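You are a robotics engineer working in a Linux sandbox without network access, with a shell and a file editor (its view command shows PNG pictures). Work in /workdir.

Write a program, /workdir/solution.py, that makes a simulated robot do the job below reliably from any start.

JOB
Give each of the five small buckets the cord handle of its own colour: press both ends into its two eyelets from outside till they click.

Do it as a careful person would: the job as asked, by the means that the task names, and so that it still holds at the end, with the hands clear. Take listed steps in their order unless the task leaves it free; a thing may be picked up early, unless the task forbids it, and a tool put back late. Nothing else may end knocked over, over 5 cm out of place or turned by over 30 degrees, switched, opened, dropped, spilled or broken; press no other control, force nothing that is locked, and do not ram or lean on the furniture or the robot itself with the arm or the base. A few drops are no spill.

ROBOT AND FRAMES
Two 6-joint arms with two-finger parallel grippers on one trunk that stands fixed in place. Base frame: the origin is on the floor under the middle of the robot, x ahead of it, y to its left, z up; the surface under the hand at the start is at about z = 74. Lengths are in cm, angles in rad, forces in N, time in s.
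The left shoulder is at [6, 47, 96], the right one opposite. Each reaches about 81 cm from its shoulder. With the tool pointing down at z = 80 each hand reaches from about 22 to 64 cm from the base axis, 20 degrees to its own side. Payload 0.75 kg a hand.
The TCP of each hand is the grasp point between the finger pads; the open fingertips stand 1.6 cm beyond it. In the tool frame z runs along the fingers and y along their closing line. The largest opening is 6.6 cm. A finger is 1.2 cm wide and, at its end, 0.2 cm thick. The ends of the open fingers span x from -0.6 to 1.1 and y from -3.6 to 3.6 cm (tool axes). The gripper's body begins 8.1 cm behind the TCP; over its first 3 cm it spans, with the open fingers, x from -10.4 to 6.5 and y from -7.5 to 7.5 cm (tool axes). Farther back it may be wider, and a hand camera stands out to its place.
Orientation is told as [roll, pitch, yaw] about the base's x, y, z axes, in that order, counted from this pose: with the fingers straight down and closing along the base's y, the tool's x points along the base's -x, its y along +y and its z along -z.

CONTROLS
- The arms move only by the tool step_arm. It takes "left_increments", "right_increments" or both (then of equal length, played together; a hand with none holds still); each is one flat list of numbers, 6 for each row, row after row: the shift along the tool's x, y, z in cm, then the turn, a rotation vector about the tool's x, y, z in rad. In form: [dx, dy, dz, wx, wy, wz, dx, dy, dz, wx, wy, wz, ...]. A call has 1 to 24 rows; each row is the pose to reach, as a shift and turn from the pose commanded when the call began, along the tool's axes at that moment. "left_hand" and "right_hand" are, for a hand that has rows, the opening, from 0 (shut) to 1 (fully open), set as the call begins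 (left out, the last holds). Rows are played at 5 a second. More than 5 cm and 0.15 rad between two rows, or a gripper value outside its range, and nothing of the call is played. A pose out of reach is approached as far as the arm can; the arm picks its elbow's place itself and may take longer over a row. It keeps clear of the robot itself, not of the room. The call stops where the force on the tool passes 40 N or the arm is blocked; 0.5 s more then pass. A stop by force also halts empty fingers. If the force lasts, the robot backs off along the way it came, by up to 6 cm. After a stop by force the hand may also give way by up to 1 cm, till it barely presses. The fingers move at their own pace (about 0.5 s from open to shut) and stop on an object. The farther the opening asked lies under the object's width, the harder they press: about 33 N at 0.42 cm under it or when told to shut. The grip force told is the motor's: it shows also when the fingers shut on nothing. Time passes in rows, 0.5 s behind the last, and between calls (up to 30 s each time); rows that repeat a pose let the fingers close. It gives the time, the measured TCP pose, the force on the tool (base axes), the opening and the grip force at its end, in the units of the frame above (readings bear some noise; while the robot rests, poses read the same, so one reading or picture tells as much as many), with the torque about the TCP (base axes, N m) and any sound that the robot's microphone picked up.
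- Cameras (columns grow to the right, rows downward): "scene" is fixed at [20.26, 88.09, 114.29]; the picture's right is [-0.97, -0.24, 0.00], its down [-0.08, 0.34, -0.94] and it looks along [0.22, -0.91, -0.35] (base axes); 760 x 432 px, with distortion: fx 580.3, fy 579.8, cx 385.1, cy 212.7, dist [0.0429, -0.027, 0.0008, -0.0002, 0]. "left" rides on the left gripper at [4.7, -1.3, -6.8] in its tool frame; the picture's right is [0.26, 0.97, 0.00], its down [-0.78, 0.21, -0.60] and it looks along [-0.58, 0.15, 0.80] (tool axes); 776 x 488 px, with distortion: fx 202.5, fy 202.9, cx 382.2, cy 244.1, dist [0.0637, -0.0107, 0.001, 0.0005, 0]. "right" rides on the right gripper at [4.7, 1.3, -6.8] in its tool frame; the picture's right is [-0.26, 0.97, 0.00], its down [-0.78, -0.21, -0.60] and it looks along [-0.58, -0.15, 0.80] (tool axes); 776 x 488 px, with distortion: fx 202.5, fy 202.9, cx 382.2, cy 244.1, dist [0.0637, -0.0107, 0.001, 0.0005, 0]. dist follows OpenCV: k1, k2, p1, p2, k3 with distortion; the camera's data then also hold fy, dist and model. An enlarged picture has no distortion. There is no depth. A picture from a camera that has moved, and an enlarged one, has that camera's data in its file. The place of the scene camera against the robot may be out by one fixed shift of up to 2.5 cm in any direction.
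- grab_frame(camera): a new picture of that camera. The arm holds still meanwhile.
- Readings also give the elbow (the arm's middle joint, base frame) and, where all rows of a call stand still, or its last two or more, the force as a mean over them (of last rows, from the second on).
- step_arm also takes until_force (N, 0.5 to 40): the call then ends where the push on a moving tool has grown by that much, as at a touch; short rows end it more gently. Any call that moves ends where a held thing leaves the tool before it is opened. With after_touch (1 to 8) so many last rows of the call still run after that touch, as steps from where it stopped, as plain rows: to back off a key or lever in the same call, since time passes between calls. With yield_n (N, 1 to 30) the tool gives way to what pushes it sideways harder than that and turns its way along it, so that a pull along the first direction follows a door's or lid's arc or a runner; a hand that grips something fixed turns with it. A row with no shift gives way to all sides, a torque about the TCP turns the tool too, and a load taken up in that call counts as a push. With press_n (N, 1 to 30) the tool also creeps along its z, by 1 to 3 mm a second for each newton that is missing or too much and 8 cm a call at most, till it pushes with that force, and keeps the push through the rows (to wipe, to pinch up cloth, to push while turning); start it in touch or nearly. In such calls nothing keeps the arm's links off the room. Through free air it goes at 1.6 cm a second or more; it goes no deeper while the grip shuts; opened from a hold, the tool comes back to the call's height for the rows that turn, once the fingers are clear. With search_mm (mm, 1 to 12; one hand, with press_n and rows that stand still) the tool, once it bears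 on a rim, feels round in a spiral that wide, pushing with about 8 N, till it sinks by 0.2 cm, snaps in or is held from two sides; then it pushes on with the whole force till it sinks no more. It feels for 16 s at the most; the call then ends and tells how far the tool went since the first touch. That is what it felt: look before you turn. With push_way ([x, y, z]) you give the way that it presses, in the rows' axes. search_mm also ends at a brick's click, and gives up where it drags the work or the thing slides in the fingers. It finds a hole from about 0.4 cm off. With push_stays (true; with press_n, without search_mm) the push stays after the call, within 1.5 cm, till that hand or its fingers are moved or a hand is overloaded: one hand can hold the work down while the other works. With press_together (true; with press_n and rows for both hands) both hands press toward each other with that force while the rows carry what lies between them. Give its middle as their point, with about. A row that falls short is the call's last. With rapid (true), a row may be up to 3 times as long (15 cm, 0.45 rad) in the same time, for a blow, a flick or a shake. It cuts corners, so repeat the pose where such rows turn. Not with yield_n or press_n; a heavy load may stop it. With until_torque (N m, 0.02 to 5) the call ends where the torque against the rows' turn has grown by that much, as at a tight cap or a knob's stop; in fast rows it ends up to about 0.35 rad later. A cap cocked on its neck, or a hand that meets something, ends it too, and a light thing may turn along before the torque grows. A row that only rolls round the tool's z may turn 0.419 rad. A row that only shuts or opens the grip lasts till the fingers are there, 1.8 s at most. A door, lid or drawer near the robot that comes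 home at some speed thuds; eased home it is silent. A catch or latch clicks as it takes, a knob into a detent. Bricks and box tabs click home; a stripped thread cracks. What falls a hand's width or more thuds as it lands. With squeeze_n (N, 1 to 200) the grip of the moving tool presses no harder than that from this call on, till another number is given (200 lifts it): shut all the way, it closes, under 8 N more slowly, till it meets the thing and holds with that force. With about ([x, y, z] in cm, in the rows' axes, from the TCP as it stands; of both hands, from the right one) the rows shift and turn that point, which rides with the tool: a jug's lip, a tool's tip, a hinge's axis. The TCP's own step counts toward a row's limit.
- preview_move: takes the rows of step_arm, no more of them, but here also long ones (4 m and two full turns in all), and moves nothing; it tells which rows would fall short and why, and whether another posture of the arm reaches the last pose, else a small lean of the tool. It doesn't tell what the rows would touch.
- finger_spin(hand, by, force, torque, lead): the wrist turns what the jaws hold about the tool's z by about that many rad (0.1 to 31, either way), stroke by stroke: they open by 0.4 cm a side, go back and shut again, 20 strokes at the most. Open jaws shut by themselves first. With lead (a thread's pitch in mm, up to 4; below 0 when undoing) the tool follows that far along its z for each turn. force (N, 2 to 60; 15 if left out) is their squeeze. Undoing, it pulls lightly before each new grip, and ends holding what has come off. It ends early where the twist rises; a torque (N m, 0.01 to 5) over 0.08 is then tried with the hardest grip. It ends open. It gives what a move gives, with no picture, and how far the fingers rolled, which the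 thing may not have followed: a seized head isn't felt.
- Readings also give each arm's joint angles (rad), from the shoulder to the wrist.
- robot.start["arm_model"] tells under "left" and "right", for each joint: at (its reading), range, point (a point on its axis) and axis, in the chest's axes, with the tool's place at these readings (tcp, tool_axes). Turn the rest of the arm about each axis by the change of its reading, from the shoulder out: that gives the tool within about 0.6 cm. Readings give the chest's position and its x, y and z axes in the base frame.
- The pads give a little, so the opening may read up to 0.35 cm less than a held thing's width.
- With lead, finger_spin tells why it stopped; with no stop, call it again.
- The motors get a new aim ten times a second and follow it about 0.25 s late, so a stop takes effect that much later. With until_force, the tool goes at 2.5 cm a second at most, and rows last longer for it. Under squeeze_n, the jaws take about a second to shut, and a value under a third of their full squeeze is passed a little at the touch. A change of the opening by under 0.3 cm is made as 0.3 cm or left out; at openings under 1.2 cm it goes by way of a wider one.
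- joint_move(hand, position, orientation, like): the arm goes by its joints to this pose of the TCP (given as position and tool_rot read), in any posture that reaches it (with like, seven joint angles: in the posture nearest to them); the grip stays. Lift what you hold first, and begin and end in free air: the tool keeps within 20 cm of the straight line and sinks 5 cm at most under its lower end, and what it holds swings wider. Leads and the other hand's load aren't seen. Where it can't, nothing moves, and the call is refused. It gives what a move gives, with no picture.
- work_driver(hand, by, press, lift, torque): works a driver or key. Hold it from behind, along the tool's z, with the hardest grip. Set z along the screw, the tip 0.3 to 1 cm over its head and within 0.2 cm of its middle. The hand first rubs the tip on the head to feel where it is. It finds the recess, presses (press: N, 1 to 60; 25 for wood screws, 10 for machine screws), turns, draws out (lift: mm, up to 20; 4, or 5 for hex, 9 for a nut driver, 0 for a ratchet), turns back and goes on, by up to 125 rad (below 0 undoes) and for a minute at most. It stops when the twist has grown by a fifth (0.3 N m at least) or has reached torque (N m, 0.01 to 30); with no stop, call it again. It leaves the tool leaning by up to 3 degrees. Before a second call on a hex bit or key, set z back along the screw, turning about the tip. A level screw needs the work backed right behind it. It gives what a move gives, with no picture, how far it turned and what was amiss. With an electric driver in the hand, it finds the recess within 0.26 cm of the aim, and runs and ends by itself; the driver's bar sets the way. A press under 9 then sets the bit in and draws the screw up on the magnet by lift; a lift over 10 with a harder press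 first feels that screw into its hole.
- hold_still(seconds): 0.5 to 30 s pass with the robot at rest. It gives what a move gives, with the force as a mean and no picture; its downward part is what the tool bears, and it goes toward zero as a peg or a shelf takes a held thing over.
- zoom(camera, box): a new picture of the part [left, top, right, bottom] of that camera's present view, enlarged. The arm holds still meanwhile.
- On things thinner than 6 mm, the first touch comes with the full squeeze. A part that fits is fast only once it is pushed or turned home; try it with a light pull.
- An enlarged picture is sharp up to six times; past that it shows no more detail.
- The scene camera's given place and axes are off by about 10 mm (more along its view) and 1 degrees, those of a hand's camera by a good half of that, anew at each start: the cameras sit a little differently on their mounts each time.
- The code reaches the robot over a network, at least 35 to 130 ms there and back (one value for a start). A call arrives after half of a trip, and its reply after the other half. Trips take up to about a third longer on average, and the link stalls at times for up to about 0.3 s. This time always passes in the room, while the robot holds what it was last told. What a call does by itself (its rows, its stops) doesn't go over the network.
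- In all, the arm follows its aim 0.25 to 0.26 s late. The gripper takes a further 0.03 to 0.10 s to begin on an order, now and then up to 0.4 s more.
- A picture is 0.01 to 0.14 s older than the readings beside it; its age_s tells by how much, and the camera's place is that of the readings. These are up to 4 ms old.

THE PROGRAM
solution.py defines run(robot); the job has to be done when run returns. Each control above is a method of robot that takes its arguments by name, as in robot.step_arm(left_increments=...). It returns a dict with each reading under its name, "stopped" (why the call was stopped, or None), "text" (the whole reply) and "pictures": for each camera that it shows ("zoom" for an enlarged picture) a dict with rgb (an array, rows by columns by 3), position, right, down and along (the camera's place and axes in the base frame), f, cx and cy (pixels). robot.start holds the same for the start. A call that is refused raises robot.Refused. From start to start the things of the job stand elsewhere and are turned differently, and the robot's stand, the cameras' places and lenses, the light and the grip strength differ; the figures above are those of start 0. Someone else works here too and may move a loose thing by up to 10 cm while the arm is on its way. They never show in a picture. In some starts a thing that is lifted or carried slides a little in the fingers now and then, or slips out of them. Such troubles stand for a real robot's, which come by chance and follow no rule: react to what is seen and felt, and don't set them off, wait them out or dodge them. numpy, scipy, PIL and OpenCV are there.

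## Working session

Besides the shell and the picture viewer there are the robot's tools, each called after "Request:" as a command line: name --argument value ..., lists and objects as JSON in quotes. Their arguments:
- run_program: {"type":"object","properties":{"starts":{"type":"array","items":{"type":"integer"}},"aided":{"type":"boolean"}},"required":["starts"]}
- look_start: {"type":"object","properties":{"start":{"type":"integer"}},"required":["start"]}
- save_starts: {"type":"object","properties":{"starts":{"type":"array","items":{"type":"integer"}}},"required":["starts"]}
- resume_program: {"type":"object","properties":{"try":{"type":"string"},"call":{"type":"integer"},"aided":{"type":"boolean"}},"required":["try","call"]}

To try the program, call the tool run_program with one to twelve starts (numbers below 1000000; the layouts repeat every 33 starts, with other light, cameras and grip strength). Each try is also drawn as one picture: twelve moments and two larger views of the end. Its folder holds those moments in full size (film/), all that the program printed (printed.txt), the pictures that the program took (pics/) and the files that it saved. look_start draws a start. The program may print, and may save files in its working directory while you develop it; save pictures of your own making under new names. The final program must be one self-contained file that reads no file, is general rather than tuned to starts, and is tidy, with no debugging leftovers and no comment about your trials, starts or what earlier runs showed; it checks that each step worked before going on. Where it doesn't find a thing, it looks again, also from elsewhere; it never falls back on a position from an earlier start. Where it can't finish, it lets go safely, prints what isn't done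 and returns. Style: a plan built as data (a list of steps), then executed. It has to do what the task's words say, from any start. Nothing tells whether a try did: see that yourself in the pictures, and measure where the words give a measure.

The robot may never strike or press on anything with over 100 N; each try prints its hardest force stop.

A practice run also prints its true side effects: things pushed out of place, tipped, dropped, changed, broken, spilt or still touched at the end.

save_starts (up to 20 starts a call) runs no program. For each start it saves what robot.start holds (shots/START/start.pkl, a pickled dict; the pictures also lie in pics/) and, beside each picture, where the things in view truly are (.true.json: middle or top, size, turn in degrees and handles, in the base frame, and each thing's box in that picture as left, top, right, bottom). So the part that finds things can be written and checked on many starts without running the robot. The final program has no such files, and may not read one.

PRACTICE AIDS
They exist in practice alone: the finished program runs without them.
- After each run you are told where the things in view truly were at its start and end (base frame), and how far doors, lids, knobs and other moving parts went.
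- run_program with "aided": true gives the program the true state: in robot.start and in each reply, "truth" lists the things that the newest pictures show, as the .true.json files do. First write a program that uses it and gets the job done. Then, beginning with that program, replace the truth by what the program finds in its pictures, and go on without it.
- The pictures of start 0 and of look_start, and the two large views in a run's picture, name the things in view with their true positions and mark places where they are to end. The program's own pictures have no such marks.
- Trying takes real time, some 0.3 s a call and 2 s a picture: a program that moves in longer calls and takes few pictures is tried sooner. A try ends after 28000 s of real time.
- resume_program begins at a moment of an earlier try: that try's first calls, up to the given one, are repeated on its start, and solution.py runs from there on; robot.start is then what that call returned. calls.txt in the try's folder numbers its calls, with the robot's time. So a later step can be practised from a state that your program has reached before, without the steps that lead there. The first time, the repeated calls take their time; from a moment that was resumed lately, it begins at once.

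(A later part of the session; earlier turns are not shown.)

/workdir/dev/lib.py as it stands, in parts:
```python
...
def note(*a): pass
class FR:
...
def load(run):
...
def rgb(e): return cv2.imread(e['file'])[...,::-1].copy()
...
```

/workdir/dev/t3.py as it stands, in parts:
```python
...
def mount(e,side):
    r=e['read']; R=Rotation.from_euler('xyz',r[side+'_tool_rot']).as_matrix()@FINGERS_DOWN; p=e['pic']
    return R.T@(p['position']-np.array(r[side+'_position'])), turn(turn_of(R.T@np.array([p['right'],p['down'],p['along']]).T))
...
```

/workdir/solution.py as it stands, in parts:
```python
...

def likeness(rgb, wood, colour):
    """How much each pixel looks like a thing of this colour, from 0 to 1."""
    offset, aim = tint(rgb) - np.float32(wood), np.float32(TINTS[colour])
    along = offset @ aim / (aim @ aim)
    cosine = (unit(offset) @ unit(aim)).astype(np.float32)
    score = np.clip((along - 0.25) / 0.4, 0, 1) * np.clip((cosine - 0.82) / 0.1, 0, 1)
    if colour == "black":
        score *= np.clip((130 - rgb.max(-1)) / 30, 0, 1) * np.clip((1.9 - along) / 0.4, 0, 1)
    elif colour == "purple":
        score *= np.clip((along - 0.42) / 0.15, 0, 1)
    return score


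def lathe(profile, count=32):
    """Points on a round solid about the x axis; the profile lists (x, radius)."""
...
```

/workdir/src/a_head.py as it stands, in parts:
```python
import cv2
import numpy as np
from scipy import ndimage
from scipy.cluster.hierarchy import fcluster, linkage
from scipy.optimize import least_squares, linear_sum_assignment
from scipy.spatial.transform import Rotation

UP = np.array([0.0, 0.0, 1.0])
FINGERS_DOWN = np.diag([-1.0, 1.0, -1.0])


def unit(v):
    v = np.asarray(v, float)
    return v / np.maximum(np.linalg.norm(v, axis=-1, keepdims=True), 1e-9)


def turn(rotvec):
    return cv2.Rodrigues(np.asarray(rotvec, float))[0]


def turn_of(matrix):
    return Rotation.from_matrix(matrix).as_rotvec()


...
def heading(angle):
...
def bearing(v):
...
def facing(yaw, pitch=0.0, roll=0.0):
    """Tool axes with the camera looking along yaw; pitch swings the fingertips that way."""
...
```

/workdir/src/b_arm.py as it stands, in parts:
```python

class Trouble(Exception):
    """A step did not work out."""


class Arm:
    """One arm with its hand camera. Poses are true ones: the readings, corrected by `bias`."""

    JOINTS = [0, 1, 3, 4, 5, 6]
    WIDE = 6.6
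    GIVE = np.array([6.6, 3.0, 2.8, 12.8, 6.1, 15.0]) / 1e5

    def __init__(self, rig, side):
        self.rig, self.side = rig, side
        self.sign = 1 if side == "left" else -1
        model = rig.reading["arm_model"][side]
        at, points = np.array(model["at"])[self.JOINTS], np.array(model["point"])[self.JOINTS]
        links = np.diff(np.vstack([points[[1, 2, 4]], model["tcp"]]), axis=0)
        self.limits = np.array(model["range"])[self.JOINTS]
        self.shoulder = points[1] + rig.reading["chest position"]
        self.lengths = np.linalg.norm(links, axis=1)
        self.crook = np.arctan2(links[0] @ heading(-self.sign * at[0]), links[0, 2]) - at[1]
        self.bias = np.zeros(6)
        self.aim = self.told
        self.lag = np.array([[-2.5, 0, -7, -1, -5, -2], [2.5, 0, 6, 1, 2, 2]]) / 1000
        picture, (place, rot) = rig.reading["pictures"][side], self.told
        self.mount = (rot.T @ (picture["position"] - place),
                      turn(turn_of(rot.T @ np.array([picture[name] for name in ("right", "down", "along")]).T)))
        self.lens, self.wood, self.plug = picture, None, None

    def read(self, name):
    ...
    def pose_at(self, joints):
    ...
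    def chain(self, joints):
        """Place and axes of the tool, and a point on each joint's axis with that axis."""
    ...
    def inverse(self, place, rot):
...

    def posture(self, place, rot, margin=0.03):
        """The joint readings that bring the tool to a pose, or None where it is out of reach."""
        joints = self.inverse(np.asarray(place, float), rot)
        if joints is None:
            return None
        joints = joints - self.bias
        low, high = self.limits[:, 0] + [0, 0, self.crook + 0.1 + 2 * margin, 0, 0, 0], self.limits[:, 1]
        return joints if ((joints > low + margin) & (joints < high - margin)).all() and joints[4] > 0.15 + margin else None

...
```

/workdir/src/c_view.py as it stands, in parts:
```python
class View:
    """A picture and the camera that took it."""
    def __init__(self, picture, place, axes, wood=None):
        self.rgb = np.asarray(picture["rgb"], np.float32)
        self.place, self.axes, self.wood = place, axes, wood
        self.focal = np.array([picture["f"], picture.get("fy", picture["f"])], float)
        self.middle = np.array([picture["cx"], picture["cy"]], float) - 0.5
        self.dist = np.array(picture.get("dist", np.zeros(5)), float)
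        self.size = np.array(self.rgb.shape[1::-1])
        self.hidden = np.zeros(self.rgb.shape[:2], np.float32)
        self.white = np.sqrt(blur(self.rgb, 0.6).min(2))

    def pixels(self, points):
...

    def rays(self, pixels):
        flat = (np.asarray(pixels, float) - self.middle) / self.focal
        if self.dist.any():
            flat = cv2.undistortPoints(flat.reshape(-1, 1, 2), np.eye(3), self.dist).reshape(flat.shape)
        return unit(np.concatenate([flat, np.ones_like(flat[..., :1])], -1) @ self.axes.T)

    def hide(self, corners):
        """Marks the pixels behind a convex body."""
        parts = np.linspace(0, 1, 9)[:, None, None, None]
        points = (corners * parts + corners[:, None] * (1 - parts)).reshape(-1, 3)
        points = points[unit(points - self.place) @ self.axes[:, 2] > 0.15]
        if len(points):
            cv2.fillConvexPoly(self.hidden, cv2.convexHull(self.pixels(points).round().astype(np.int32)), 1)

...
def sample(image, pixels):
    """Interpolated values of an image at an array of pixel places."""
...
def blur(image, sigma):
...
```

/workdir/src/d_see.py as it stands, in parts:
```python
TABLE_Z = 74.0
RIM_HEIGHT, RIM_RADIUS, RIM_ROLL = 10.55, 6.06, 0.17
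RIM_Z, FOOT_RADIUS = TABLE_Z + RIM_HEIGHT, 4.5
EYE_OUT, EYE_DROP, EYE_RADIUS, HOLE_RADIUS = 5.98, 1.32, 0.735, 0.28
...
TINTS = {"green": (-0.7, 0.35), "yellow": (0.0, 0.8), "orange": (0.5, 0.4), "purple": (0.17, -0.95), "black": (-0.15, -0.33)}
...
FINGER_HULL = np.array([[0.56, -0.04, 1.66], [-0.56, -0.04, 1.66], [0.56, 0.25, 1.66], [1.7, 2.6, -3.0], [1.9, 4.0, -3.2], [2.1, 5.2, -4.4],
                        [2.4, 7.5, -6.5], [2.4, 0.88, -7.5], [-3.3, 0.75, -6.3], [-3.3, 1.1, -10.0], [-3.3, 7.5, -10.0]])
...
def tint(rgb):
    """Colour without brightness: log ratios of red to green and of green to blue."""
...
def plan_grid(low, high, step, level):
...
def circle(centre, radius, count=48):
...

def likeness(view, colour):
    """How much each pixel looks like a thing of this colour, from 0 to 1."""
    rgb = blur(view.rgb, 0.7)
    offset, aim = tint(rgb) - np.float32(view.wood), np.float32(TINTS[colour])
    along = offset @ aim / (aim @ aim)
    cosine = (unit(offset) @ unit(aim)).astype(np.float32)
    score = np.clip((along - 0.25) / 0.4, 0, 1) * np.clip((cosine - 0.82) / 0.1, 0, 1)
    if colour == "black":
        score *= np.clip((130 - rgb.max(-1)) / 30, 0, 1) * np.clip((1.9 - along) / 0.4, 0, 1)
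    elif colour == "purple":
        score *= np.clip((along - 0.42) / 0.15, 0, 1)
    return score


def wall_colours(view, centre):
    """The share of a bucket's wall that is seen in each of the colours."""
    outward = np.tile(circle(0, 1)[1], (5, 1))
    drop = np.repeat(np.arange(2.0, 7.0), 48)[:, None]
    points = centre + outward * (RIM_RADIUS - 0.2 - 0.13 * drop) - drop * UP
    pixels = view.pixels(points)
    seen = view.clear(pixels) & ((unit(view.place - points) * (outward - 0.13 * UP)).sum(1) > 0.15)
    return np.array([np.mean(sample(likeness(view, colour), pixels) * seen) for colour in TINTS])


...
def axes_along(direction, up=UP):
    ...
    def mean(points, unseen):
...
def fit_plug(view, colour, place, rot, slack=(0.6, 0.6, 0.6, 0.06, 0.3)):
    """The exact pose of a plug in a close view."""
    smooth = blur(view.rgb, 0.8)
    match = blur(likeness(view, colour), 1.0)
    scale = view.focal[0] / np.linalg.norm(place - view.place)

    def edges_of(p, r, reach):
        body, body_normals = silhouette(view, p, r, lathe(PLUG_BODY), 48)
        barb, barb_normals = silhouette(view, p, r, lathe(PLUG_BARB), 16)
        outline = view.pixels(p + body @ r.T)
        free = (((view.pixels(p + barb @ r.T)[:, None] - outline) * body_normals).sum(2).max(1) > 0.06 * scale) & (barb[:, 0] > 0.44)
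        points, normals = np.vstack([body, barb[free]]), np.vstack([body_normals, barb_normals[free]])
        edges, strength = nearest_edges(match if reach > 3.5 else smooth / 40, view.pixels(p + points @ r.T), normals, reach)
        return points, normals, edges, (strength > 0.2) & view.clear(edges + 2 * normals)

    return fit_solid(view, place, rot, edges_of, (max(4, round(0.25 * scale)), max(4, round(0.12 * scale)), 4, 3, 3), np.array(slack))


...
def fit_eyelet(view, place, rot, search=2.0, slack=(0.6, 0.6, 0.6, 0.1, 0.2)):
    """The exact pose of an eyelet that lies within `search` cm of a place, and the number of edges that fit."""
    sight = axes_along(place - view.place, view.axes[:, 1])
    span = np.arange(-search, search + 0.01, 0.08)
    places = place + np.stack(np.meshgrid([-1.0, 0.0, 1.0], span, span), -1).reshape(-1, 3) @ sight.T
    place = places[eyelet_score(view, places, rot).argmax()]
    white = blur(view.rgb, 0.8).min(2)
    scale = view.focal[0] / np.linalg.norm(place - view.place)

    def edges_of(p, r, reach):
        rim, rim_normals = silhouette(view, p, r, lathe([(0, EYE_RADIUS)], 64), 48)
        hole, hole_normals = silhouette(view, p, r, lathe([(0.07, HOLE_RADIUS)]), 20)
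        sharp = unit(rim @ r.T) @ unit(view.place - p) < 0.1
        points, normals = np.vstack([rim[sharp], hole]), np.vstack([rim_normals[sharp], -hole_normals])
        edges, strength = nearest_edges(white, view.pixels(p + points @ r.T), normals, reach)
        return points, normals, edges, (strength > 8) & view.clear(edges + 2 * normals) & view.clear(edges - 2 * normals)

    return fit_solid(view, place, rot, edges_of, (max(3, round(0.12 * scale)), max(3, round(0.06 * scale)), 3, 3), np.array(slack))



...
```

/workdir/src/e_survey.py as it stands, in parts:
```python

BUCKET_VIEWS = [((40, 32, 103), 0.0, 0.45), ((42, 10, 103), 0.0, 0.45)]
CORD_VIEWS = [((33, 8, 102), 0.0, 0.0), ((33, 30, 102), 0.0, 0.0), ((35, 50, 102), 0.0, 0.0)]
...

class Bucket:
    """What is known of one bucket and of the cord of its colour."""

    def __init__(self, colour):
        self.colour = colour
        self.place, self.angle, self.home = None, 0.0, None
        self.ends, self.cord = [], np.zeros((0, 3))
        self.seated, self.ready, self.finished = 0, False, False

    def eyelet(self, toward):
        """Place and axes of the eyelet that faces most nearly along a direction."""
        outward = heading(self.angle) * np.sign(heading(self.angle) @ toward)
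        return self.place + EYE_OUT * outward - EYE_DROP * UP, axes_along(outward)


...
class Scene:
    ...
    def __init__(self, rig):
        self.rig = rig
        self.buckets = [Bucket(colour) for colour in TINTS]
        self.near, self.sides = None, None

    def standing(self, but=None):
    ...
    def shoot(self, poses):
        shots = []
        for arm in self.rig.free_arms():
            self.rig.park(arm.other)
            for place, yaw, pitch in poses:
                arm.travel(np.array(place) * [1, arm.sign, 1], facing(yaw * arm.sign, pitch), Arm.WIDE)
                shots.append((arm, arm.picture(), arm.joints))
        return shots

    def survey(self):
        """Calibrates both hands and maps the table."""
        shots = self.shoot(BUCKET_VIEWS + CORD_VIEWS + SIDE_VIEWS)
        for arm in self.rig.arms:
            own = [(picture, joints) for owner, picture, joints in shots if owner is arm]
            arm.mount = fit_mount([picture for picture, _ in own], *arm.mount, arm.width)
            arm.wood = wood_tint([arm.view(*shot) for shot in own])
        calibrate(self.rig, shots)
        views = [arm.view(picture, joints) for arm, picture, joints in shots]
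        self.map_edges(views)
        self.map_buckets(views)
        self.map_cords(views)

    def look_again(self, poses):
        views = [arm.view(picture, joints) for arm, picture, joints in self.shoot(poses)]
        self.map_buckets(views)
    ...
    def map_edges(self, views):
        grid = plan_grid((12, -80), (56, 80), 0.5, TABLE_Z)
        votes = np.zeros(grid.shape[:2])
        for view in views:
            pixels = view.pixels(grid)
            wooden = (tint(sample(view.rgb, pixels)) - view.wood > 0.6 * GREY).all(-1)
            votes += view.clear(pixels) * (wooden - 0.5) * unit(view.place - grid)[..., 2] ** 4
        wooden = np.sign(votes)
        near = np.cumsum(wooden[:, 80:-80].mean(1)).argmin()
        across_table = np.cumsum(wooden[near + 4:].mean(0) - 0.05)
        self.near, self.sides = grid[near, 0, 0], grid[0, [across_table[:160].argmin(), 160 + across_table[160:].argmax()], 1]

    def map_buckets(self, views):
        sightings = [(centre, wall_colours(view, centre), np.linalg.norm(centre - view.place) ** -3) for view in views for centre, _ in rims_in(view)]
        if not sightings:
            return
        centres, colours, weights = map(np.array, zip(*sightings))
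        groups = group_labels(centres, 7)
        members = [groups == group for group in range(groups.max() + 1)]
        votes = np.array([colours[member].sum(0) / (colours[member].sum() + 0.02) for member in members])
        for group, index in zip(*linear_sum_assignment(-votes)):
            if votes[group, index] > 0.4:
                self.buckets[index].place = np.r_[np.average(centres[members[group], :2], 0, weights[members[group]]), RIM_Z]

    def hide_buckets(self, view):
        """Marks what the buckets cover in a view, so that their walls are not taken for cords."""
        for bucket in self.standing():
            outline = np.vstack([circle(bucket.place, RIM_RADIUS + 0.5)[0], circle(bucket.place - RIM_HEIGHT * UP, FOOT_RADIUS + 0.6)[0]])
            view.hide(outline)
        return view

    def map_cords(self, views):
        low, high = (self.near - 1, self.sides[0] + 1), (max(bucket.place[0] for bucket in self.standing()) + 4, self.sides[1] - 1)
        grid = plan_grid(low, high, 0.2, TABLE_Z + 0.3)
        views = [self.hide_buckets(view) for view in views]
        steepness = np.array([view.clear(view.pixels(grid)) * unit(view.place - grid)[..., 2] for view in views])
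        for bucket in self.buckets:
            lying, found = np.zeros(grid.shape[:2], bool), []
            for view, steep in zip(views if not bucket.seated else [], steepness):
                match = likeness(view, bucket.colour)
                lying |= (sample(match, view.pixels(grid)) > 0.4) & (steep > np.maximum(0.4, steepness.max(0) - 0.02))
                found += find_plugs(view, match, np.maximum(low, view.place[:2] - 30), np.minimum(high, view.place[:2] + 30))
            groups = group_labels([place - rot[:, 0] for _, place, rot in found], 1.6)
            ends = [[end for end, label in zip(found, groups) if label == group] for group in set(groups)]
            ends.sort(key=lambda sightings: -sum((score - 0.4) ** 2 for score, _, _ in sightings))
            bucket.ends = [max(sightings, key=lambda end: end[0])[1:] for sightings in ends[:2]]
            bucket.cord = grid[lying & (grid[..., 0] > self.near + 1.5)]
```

View /workdir/dev/m.jpg

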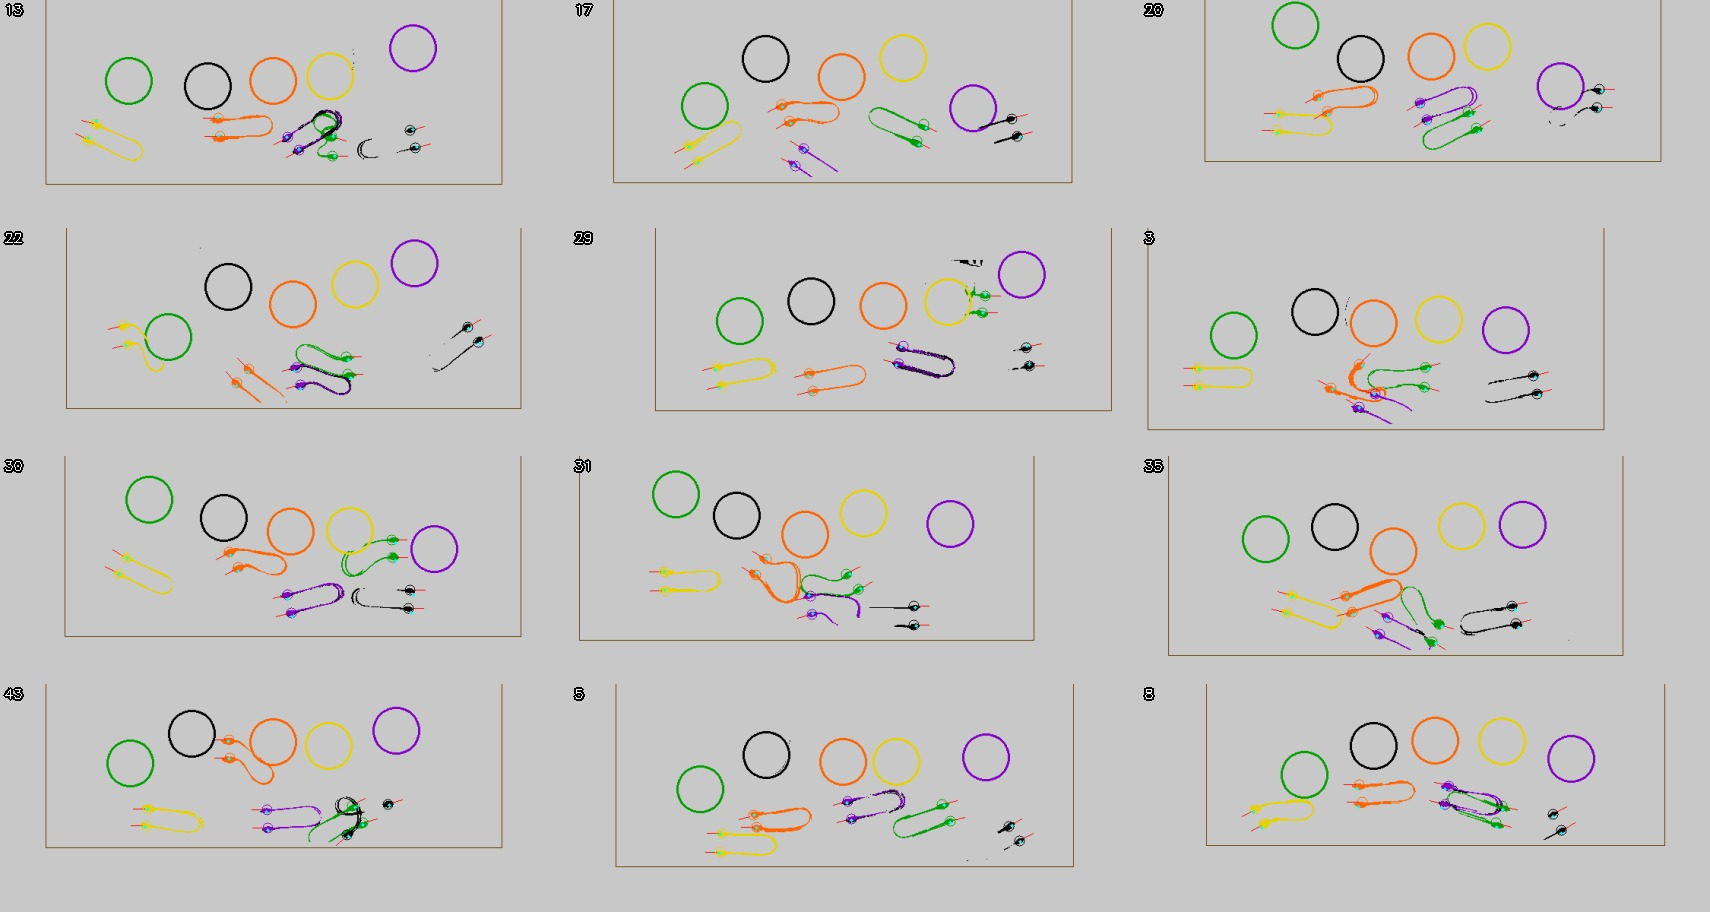

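```bash
cd /workdir && python3 - <<'E'
s=open('src/b_arm.py').read()
a=s.index("    def posture(")
s=s[:a]+'''    def posture(self, place, rot):
        """The joint readings that bring the tool to a pose, or None where it is out of reach."""
        joints = self.inverse(np.asarray(place, float), rot)
        return joints - self.bias if joints is not None and self.allows(joints - self.bias) else None

    def allows(self, joints):
        return joints is not None and ((joints > self.limits[:, 0] + 0.04) & (joints < self.limits[:, 1] - 0.04)).all()

    def strain(self, place, rot):
        """How ill a pose suits fine work: the arm stretched out, the wrist straight or a joint near its end."""
        joints = self.posture(place, rot)
        if joints is None:
            return np.inf
        return float(np.sum(np.maximum([(1.25 - joints[2]) / 0.22, (0.65 - joints[4]) / 0.13, (abs(joints[5]) - 2.5) / 0.15], 0) ** 2))

    def jacobian(self, joints, point):
        place, rot, points, axes = self.chain(joints + self.bias)
        return np.vstack([np.cross(axes, place + rot @ point - points).T, axes.T])

    def shifted(self, joints, point, shift, using):
        """Joint readings that shift a point of the tool by means of some joints, turning it as little as these can."""
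        for _ in range(12):
            jac = self.jacobian(joints, point) * using
            joints = joints + np.linalg.solve(jac.T @ jac + 0.1 * np.eye(6), jac[:3].T @ shift / 12)
        return joints

    def lead(self, joints, forward):
        """How far the order must lie ahead of each joint; forward is 0 where it turns back and 1 where it turns on."""
        place, _, points, _ = self.chain(joints)
        lever = np.linalg.norm((0.3 * points[2] + 0.45 * points[3] + 0.25 * place - self.shoulder)[:2])
        back, on = self.lag + np.outer([10 - 1.05 * lever, min(14, 30 - 0.45 * lever)], [0, 0.001, 0, 0, 0, 0])
        return back + forward * (on - back)

    def route(self, order, count):
        """Poses on the way to some joint angles: a straight line where the arm can follow one, the tool turning as the joints would."""
        start = self.inverse(*self.aim)
        start = self.joints if start is None else start
        parts = np.arange(1, count + 1) / count
        arc = [self.chain(start + part * (order - start))[:2] for part in parts]
        for part in (0.2, 0.4, 0.6, 0.8):
            between = start + part * (order - start)
            joints = self.inverse(self.aim[0] + part * (arc[-1][0] - self.aim[0]), self.chain(between)[1])
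            if not self.allows(joints) or np.abs(joints - between).max() > 0.8:
                return arc
        return [(self.aim[0] + part * (arc[-1][0] - self.aim[0]), rot) for part, (_, rot) in zip(parts, arc)]

    def rows_needed(self, order, pace):
        poses = [self.aim] + self.route(order, 12)
        steps = [max(np.linalg.norm(b[0] - a[0]) / pace, np.linalg.norm(turn_of(a[1].T @ b[1])) / 0.13) for a, b in zip(poses, poses[1:])]
        return max(1, int(np.ceil(12 * max(steps))))

    def go(self, place, rot, opening=None, **options):
        self.rig.go({self: (place, rot)}, opening, **options)

    def rise(self, level, **options):
        """Lifts the hand straight up, keeping its turn where the arm can."""
        place, rot = self.pose
        if place[2] < level - 1:
            goal = self.posture([*place[:2], level], rot)
            if goal is None or goal[2] < 0.6:
                goal = self.shifted(self.joints, np.zeros(3), (level - place[2]) * UP, self.WITHOUT_WRIST)
            self.rig.drive({self: goal}, **options)

    def travel(self, place, rot, opening=None):
        """Goes to a pose by a way that passes over the buckets."""
        self.rise(CLEAR_Z)
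        if place[2] < CLEAR_Z - 1:
            self.go([*place[:2], CLEAR_Z], rot, opening)
        self.go(place, rot, opening)

    def park(self):
        place, rot = self.mirrored(WAITING if self.plug else PARKED)
        if np.linalg.norm(self.pose[0] - place) > 3:
            self.rise(HANGING_Z if self.plug else CLEAR_Z, pace=2.5)
            self.go(place, rot, None if self.plug else self.WIDE, pace=3.0 if self.plug else 4.0)

    def mirrored(self, pose):
        """This arm's version of a pose that is given as the left hand's place, yaw, pitch and roll."""
        place, yaw, pitch, roll = pose
        return np.array(place, float) * [1, self.sign, 1], facing(yaw * self.sign, pitch, roll * self.sign)

    def grip(self, opening):
        self.rig.play({self: [self.aim] * 4}, opening)

    def at(self, point):
        place, rot = self.pose
        return place + rot @ point

    def view(self, picture, joints=None):
        return self.view_from(picture, *(self.pose if joints is None else self.pose_at(joints)))

    def view_from(self, picture, place, rot):
        view = View(picture, place + rot @ self.mount[0], rot @ self.mount[1], self.wood)
        for side in (-1, 1):
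            view.hide(place + (FINGER_HULL + [0, self.width / 2, 0]) * [1, side, 1] @ rot.T)
        return view

    def picture(self):
        return self.rig.robot.grab_frame(camera=self.side)["pictures"][self.side]

    def enlarged(self, point, span):
        """An enlarged picture that is about `span` cm high at a point."""
        place, rot = self.pose
        self.lens.place, self.lens.axes = place + rot @ self.mount[0], rot @ self.mount[1]
        depth, size = max((point - self.lens.place) @ self.lens.axes[:, 2], 3.0), self.lens.size
        half = np.clip(span * self.lens.focal[0] / depth / size[1], 1 / 5.5, 0.9) * size / 2
        middle = np.clip(self.lens.pixels(point), half, size - half)
        box = [int(round(v)) for v in np.r_[middle - half, middle + half]]
        return self.rig.robot.zoom(camera=self.side, box=box)["pictures"]["zoom"]

    def peer(self, point, span):
        return self.view(self.enlarged(point, span))


class Rig:
    """Both arms. Its moves take a dict from arm to goal, and play the arms together."""

    def __init__(self, robot):
        self.robot, self.reading, self.heard = robot, robot.start, ""
        self.arms = self.left, self.right = Arm(self, "left"), Arm(self, "right")
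        self.left.other, self.right.other = self.right, self.left

    def free_arms(self):
        return [arm for arm in self.arms if not arm.plug]

    def holders(self):
        return [arm for arm in self.arms if arm.plug]

    def take(self, reply):
        self.reading = reply
        self.heard += " " + str(reply.get("heard") or "")
        if reply.get("heard"): note("HEARD", reply["heard"])

    def wait(self, seconds):
        self.take(self.robot.hold_still(seconds=seconds))

    def play(self, routes, opening=None):
        for first in range(0, max(len(poses) for poses in routes.values()), 24):
            orders = {}
            for arm, poses in routes.items():
                place, rot = arm.aim
                rows = [np.r_[rot.T @ (p - place), turn_of(rot.T @ r)] for p, r in poses[first:first + 24]]
                orders[f"{arm.side}_increments"] = np.ravel(rows).tolist()
                if opening is not None:
                    orders[f"{arm.side}_hand"] = opening / arm.WIDE
            self.take(self.robot.step_arm(**orders))
            for arm, poses in routes.items():
                arm.aim = poses[first:first + 24][-1]
            if self.reading["stopped"]:
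                for arm in self.arms:
                    arm.aim = arm.told
                raise Trouble(f"a move was stopped: {self.reading['stopped']}")
            if "out of reach" in self.reading["text"]: note("REACH", [l for l in self.reading["text"].split("\\n") if "out of reach" in l])

    def command(self, orders, opening=None, pace=4.0, least=3):
        count = max(least, *(arm.rows_needed(order, pace) for arm, order in orders.items()))
        self.play({arm: arm.route(order, count) for arm, order in orders.items()}, opening)

    def drive(self, goals, opening=None, **options):
        """Goes to the given joint readings, leading each joint by the lag that its friction has shown."""
        forward = {arm: np.clip((goal - arm.joints) / 0.003, -1, 1) / 2 + 0.5 for arm, goal in goals.items()}
        self.command({arm: goal + arm.lead(goal, forward[arm]) for arm, goal in goals.items()}, opening, **options)
        for arm, goal in goals.items():
            if np.linalg.norm(arm.read("contact_force")) < 7:
                arm.lag += 0.15 * np.clip(goal - arm.joints, -0.008, 0.008) * [forward[arm] < 0.25, forward[arm] > 0.75]
            note("  to", arm.side, arm.pose_at(goal)[0].round(1), "err", (arm.pose[0] - arm.pose_at(goal)[0]).round(2), "F", arm.read("contact_force"), "w", arm.width)

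    def go(self, poses, opening=None, **options):
        goals = {arm: arm.posture(*pose) for arm, pose in poses.items()}
        for arm, goal in goals.items():
            if goal is None:
                raise Trouble(f"the {arm.side} hand cannot reach {np.round(poses[arm][0], 1)}")
        self.drive(goals, opening, **options)

    def nudge(self, targets):
        """Brings a point of each tool to a near place, sparing the shoulder, whose friction is the largest."""
        self.drive({arm: arm.shifted(arm.joints, point, place - arm.at(point), arm.WITHOUT_SHOULDER)
                    for arm, (point, place) in targets.items()}, least=4)
'''
s=s.replace('''

class Trouble''','''

CLEAR_Z, HANGING_Z = 93.0, 121.0
PARKED = (30, 42, 102), 0.0, 0.0, 0.0
WAITING = (35, 38, 125), np.pi / 2, -0.2, -0.8


class Trouble''',1)
s=s.replace("    WIDE = 6.6\n","    WITHOUT_SHOULDER, WITHOUT_WRIST = [1, 0, 1, 1, 1, 1], [1, 1, 1, 0, 0, 0]\n    WIDE = 6.6\n")
s=s.replace("        self.bias = np.zeros(6)\n","        self.limits[[2, 4], 0] = self.crook + 0.2, 0.15\n        self.bias = np.zeros(6)\n")
s=s.replace("self.lens, self.wood, self.plug = picture, None, None","self.lens = View(picture, *self.mount)\n        self.wood, self.plug, self.other = None, None, None")
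open('src/b_arm.py','w').write(s)

s=open('src/a_head.py').read()
s=s.replace("import cv2","from functools import cached_property\nfrom itertools import product\n\nimport cv2")
open('src/a_head.py','w').write(s)

s=open('src/c_view.py').read()
s=s.replace('''        self.white = np.sqrt(blur(self.rgb, 0.6).min(2))
''','''
    @cached_property
    def smooth(self):
        return blur(self.rgb, 0.7)

    @cached_property
    def white(self):
        return np.sqrt(np.minimum.reduce(cv2.split(self.smooth)))

    def match(self, colour):
        return likeness(self.smooth, self.wood, colour)
''')
a=s.index("    def rays("); b=s.index("    def hide(")
s=s[:a]+s[b:]
open('src/c_view.py','w').write(s)

s=open('src/d_see.py').read()
a=s.index("def likeness("); b=s.index("def wall_colours")
s=s[:a]+'''def likeness(rgb, wood, colour):
    """How much each pixel looks like a thing of this colour, from 0 to 1."""
    (u, v), (a, b) = np.moveaxis(tint(rgb) - np.float32(wood), -1, 0), TINTS[colour]
    along = (a * u + b * v) / (a * a + b * b)
    cosine = along * np.sqrt((a * a + b * b) / (u * u + v * v + 1e-9))
    score = np.clip((along - 0.25) / 0.4, 0, 1) * np.clip((cosine - 0.82) / 0.1, 0, 1)
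    if colour == "black":
        score *= np.clip((125 - rgb[..., 1]) / 30, 0, 1) * np.clip((1.9 - along) / 0.4, 0, 1)
    elif colour == "purple":
        score *= np.clip((along - 0.42) / 0.15, 0, 1)
    return score


'''+s[b:]
s=s.replace("np.mean(sample(likeness(view, colour), pixels) * seen)","np.mean(likeness(sample(view.smooth, pixels), view.wood, colour) * seen)").replace("    smooth = blur(view.rgb, 0.8)\n    match = blur(likeness(view, colour), 1.0)","    match = blur(view.match(colour), 1.0)").replace("else smooth / 40","else view.smooth / 40")
s=s.replace("    white = blur(view.rgb, 0.8).min(2)\n","    white = view.white ** 2\n")
s=s.replace("np.meshgrid([-1.0, 0.0, 1.0], span, span)","np.meshgrid([-slack[0], 0.0, slack[0]], span, span)")
open('src/d_see.py','w').write(s)

s=open('src/e_survey.py').read()
s=s.replace("likeness(view, bucket.colour)","view.match(bucket.colour)")
a=s.index("BUCKET_VIEWS ="); b=s.index("class Bucket")
s=s[:a]+'''BUCKET_VIEWS = [((40, 32, 103), 0.0, 0.45, 0.0), ((42, 10, 103), 0.0, 0.45, 0.0)]
CORD_VIEWS = [((34, 8, 103), 0.0, 0.0, 0.0), ((34, 38, 103), 0.0, 0.0, 0.0)]
SIDE_VIEWS = [((37, 52, 102), 0.0, 0.0, 0.0), ((42, 38, 98), -1.6, 0.0, 0.0), ((42, 12, 98), -1.6, 0.0, 0.0), ((42, 24, 98), 1.3, 0.0, 0.0)]


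'''+s[b:]
s=s.replace('''            self.rig.park(arm.other)
            for place, yaw, pitch in poses:
                arm.travel(np.array(place) * [1, arm.sign, 1], facing(yaw * arm.sign, pitch), Arm.WIDE)
''','''            arm.other.park()
            for pose in poses:
                arm.travel(*arm.mirrored(pose), Arm.WIDE)
''')
s=s.replace('''        self.map_edges(views)
        self.map_buckets(views)
        self.map_cords(views)

    def look''','''        self.map_buckets(views)
        self.map_edges([self.hide_buckets(view) for view in views])
        self.map_cords(views)

    def look''')
s=s.replace("grid = plan_grid((12, -80), (56, 80), 0.5, TABLE_Z)","grid = plan_grid((12, -80), (82, 80), 0.5, TABLE_Z)").replace("wooden[near + 4:].mean(0)","wooden[near + 4:near + 50].mean(0)").replace("np.cumsum(wooden[:, 80:-80].mean(1))","np.cumsum(wooden[:70, 80:-80].mean(1))")
s=s.replace('''argmax()], 1]
''','''argmax()], 1]
        ends = grid[near + np.cumsum(wooden[near:] + 0.1, 0).argmax(0), 0, 0]
        on_table = (grid[0, :, 1] > self.sides[0] + 4) & (grid[0, :, 1] < self.sides[1] - 4)
        self.far = grid[0, on_table, 1], ndimage.minimum_filter(ndimage.median_filter(ends[on_table], 25), 9)
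''').replace("self.near, self.sides = None, None","self.near, self.sides, self.far = None, None, None")
s=s.replace("circle(bucket.place, RIM_RADIUS + 0.5)[0], circle(bucket.place - RIM_HEIGHT * UP, FOOT_RADIUS + 0.6)[0]","circle(bucket.place, RIM_RADIUS + 0.5, 16)[0], circle(bucket.place - RIM_HEIGHT * UP, FOOT_RADIUS + 0.6, 16)[0]")
s=s.replace('''                self.buckets[index].place = np.r_[np.average(centres[members[group], :2], 0, weights[members[group]]), RIM_Z]
''','''                self.buckets[index].stands_at(np.average(centres[members[group]], 0, weights[members[group]]))
''')
s=s.replace('''        self.place, self.angle, self.home = None, 0.0, None
        self.ends, self.cord = [], np.zeros((0, 3))
        self.seated, self.ready, self.finished = 0, False, False
''','''        self.place, self.angle, self.home, self.work_roll = None, 0.0, None, None
        self.ends, self.cord, self.seated = [], np.zeros((0, 3)), 0

    def stands_at(self, place):
        if self.place is None or np.linalg.norm((place - self.place)[:2]) > 2:
            self.work_roll = None
        self.place = np.r_[place[:2], RIM_Z]
''')
open('src/e_survey.py','w').write(s)
E
cat > src/f_plan.py <<'E'


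FINGER_SECTIONS = [(1.6, -0.55, 0.55, 0.25), (0.3, -1.0, 0.8, 0.8), (-1.0, -1.4, 1.05, 1.35), (-2.0, -1.8, 1.4, 2.0),
                   (-3.0, -2.1, 1.7, 2.6), (-4.5, -2.7, 2.1, 3.6), (-6.3, -3.3, 2.3, 4.0)]
HAND_BOXES = [((-3, -7.5, -11), (3, 7.5, -8.1)), ((-10.5, -2.5, -14), (-3, 2.5, -10)), ((3, -3, -12), (7, 3, -6.3))]
PLUG_OPENING, WALL_OPENING = 2.8, 2.8
GRASP, SLOPE = np.array([-1.1, 0.0, 1.25]), 0.2
WORK_ROLL = 0.25


def hand_points(opening):
    """Points all over the fingers and the gripper's body, in tool axes."""
    fingers = [(x, side * (opening / 2 + thick * share), z) for z, back, front, thick in FINGER_SECTIONS
               for side in (-1, 1) for x, share in ((back, 0.3), (0, 1), (front, 1))]
    return np.vstack([fingers] + [list(product(*(np.linspace(a, b, int((b - a) / 2) + 2) for a, b in zip(*box)))) for box in HAND_BOXES])


OPEN_HAND, SHUT_HAND = hand_points(PLUG_OPENING), hand_points(1.0)


def crowding(gap, wanted=2.0, least=0.4):
    return np.inf if gap < least else 2 * max(0.0, wanted - gap) ** 2


def cheapest(options):
    """The option whose first item, its cost, is lowest; None if none is possible."""
    return min((option for option in options if np.isfinite(option[0])), key=lambda option: option[0], default=None)


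def gaps(scene, points, but=None):
    """How far points keep from the buckets and from what stands behind them."""
    x, y, z = np.moveaxis(points, -1, 0)
    gap = np.interp(y, *scene.far) - x + 0.25 * (z - TABLE_Z)
    for bucket in scene.standing(but):
        gap = np.minimum(gap, np.maximum(np.hypot(x - bucket.place[0], y - bucket.place[1]) - RIM_RADIUS, z - RIM_Z - RIM_ROLL))
        for side in (-7.5, 7.5) if bucket.seated else ():
            plug = bucket.place + side * heading(bucket.angle)
            gap = np.minimum(gap, np.maximum(np.hypot(x - plug[0], y - plug[1]) - 1.2, z - RIM_Z))
    return gap


def hand_gap(scene, arm, place, rot, hand=OPEN_HAND, but=None):
    """The room round a hand, which also has to keep out of the other arm's corner."""
    points = place + hand @ rot.T
    return min(gaps(scene, points, but).min(), (arm.sign * points[:, 1]).min() + 32)


def plan_pick(scene, bucket, ends, arms, but=None):
    """The best way to take a cord end: cost, arm, end, pitch, roll."""
    options = []
    strange = np.vstack([other.cord for other in scene.buckets if other is not bucket])
    for end, arm in product(ends, arms):
        local = (strange - end[0]) @ end[1] + [1.0, 0, 0]
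        clutter = min(12.0, 0.2 * np.sum((np.abs(local[:, 0]) < 1.3) & (np.abs(local[:, 1]) < 1.9)))
        handover = np.clip(arm.sign * bucket.place[1], 0, 8)
        for pitch, roll in product((SLOPE, 0.1, 0.3), (0, -0.15, 0.15, -0.3, 0.3, -0.42, 0.42)):
            place, rot = plug_grasp(*end, pitch, roll)
            cost = arm.strain(place, rot) + 0.3 * arm.strain([*place[:2], CLEAR_Z], rot) + crowding(hand_gap(scene, arm, place, rot, but=but))
            options.append((cost + clutter + handover + 10 * abs(pitch - SLOPE) + 25 * roll ** 2, arm, end, pitch, roll))
    return cheapest(options)


def plug_grasp(place, axes, pitch, roll):
    """The tool's pose for holding a plug that has its front face at a place."""
    rot = facing(bearing(axes[:, 0]), pitch + np.arcsin(axes[2, 0]), roll)
    return place - rot @ GRASP, rot


def standing_costs(scene, bucket, places):
    """How ill each place suits a bucket: near an edge, near other buckets, or on cords."""
    room = gaps(scene, places, bucket) - RIM_RADIUS
    edge = np.minimum.reduce([places[:, 0] - scene.near, places[:, 1] - scene.sides[0], scene.sides[1] - places[:, 1]]) - FOOT_RADIUS
    costs = np.where((room < 0.8) | (edge < 1.5), np.inf, 2 * np.maximum(2 - room, 0) ** 2 + 0.3 * np.maximum(5 - edge, 0) ** 2)
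    for other in scene.buckets:
        if len(other.cord):
            costs += np.minimum(0.15 * (cdist(places[:, :2], other.cord[:, :2]) < FOOT_RADIUS + 0.7).sum(1), 6)
        for place, axes in other.ends:
            costs += 15 * np.clip(FOOT_RADIUS + 2.6 - np.linalg.norm((places - place + 0.7 * axes[:, 0])[:, :2], axis=1), 0, 2)
    return costs


def plan_work_spot(scene, bucket):
    """Where both hands can best get at a bucket's eyelets: cost, place, angle, roll of the hands."""
    places = plan_grid((scene.near + 6, -21), (55, 21.1), 1.0, RIM_Z).reshape(-1, 3)
    costs = standing_costs(scene, bucket, places) + 0.004 * places[:, 1] ** 2
    best = (np.inf,)
    for index in np.argsort(costs):
        if costs[index] >= best[0]:
            break
        for skew, roll in product((0, -0.3, 0.3), (-WORK_ROLL, WORK_ROLL)):
            cost = costs[index] + 10 * skew ** 2
            for arm in scene.rig.arms:
                outward = arm.sign * heading(np.pi / 2 + skew)
                place, rot = plug_grasp(places[index] + EYE_OUT * outward - EYE_DROP * UP, axes_along(-outward), SLOPE, roll)
                cost += arm.strain(place, rot)
                if cost < best[0]:
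                    loop = place + np.array([3.5 * outward, 6 * outward]) - UP
                    cost += crowding(min(hand_gap(scene, arm, place + 2 * outward, rot, but=bucket), gaps(scene, loop, bucket).min()))
            best = cheapest([best, (cost, places[index], np.pi / 2 + skew, roll)]) or best
    return cheapest([best])


def plan_way(scene, bucket, goal, swing):
    """A bucket's way between the others, by one corner: cost, and the places and turns at the corner and the end."""
    corners = plan_grid((scene.near + 5, scene.sides[0] + 6), (58, scene.sides[1] - 6), 2.0, RIM_Z).reshape(-1, 1, 3)
    corners = np.vstack([corners, [[(bucket.place + goal) / 2]]])
    parts = np.linspace(0, 1, 21)[1:, None]
    path = np.hstack([bucket.place + parts * (corners - bucket.place), corners + parts * (goal - corners)])
    length = np.linalg.norm(corners - bucket.place, axis=2) + np.linalg.norm(corners - goal, axis=2)
    room = gaps(scene, path, bucket) - RIM_RADIUS
    least = min(0.5, gaps(scene, bucket.place, bucket) - RIM_RADIUS - 0.1)
    costs = np.where(room.min(1) < least, np.inf, 0.05 * length[:, 0] + 3 * (np.maximum(2.5 - room, 0) ** 2).mean(1))
    options = []
    for share in (0.5, 0.0, 1.0):
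        angles = bucket.angle + swing * np.r_[share * parts[:, 0], share + (1 - share) * parts[:, 0]]
        lobes = 7.5 * np.array([heading(angle) for angle in angles])
        plugs = np.minimum(gaps(scene, path + lobes, bucket), gaps(scene, path - lobes, bucket))
        total = costs + 3 * bool(bucket.seated) * (np.maximum(2.5 - plugs, 0) ** 2).mean(1)
        options.append((total.min(), [(corners[total.argmin(), 0], share * swing), (goal, swing)]))
    return options


def wall_grasp(centre, angle, side, pitch):
    """The tool's pose for holding a bucket by its wall."""
    return centre + 5.8 * heading(angle) - 0.7 * UP, facing(angle + side * np.pi / 2, pitch, side * 0.12)


def plan_carry(scene, bucket, arms, goal, swings):
    """The best way to carry a bucket to a place, turning it by one of some angles: cost, arm, grasp, way."""
    best = (np.inf,)
    for swing, (base, way), arm in ((s, way, arm) for s in swings for way in plan_way(scene, bucket, goal, s) for arm in arms):
        for offset, side, pitch in product((0.7, 1.1, 1.57, 2.05, 2.45, -0.7, -1.1, -1.57, -2.05, -2.45), (-1, 1), (0.0, 0.25, 0.5)):
            cost, rolls = base + swings[swing] + 2 * abs(pitch - 0.25), []
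            for (centre, turned), hand in zip([(bucket.place, 0.0)] + way, (OPEN_HAND, SHUT_HAND, OPEN_HAND)):
                if cost >= best[0]:
                    break
                place, rot = wall_grasp(centre, bucket.angle + offset + turned, side, pitch)
                cost += 0.6 * arm.strain(place, rot) + 0.2 * arm.strain([*place[:2], CLEAR_Z], rot)
                if cost < best[0]:
                    cost += crowding(hand_gap(scene, arm, place, rot, hand, bucket))
                    rolls.append(arm.sign * (arm.posture(place, rot) @ [-1, 0, 0, 0, 0, 1]) - turned)
            if cost < best[0] and np.ptp(rolls) < np.pi:
                best = cost, arm, (offset, side, pitch), way
    return cheapest([best])
E
sed -i 's/^from scipy.spatial.transform/from scipy.spatial.distance import cdist\nfrom scipy.spatial.transform/' src/a_head.py
cd dev && cat > t18.py <<'E'
from lib import *
st=pickle.load(open('/workdir/shots/0/start.pkl','rb')); rig=Rig(FR(st)); L,R=rig.arms
for name,p in dict(wait=WAITING,hang=((35,18,129),np.pi/2,-.2,-.8),hang2=((35,16,128),np.pi/2,-.2,-.8),side=((32,8.5,108),0,.3,-.3),side2=((32,8.5,120),0,.3,-.5)).items():
    pl,rot=L.mirrored(p); print(name,rot[:,2].round(2),L.posture(pl,rot),R.posture(*R.mirrored(p)),L.strain(pl,rot))
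for yaw in (1.3,1.5,1.7):
  for y in (4,10,14):
    pl,rot=L.mirrored(((35,-y,97),np.pi-yaw,.2-np.pi/2,0)); print(yaw,y,rot[:,2].round(2),L.posture(pl,rot),L.strain(pl,rot))
for a in (L,R):
  print([ (a.sign*(a.posture([45,a.sign*y,85],facing(t,.2))@[-1,0,0,0,0,1])-t).round(2) for t,y in ((0,30),(1,30),(-1,5),(0,5))])
print(wall_grasp(np.zeros(3),0,1,0)[1][:,2],wall_grasp(np.zeros(3),0,-1,0)[1][:,2])
E
python3 t18.py
```

```text
wait [ 0.7  -0.2  -0.68] [ 0.325 -0.555  1.64  -0.038  1.239  1.808] [ 0.325 -0.556  1.64  -0.038  1.239  1.808] 0.0
hang [ 0.7  -0.2  -0.68] [ 1.033 -0.065  1.061 -0.527  1.497  2.378] [ 1.033 -0.065  1.061 -0.527  1.497  2.378] 0.7383009008358339
hang2 [ 0.7  -0.2  -0.68] [ 1.066 -0.025  1.052 -0.548  1.484  2.418] [ 1.066 -0.025  1.052 -0.548  1.484  2.418] 0.8062150405297608
side [ 0.3  -0.28 -0.91] [ 1.022  0.087  1.456 -0.113  1.193  1.088] [ 1.022  0.086  1.455 -0.113  1.194  1.088] 0.0
side2 [ 0.3  -0.46 -0.84] [0.971 0.059 1.131 0.015 1.376 1.049] [0.971 0.059 1.13  0.015 1.376 1.049] 0.2943867934759106
1.3 4 [ 0.26 -0.94 -0.2 ] [0.935 0.418 1.883 2.494 0.619 0.476] 0.05524714027591485
1.3 10 [ 0.26 -0.94 -0.2 ] [1.014 0.545 1.653 2.526 0.499 0.498] 1.3455762292342326
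1.3 14 [ 0.26 -0.94 -0.2 ] [1.058 0.64  1.474 2.511 0.41  0.541] 3.3955043701939536
1.5 4 [ 0.07 -0.98 -0.2 ] [0.851 0.465 1.799 2.099 0.756 0.745] 0.0
1.5 10 [ 0.07 -0.98 -0.2 ] [0.936 0.588 1.572 2.084 0.645 0.831] 0.001369437953993411
1.5 14 [ 0.07 -0.98 -0.2 ] [0.984 0.684 1.392 2.029 0.57  0.928] 0.38016534546059877
1.7 4 [-0.13 -0.97 -0.2 ] [0.787 0.536 1.669 1.817 0.927 0.923] 0.0
1.7 10 [-0.13 -0.97 -0.2 ] [0.873 0.66  1.437 1.791 0.831 1.037] 0.0
1.7 14 [-0.13 -0.97 -0.2 ] [0.923 0.76  1.247 1.736 0.771 1.149] 0.00019085963178381462
[np.float64(0.09), np.float64(0.13), np.float64(-0.02), np.float64(0.05)]
[np.float64(-0.09), np.float64(0.11), np.float64(-0.01), np.float64(-0.05)]
[-0.12   0.    -0.993] [-0.12  -0.    -0.993]
```

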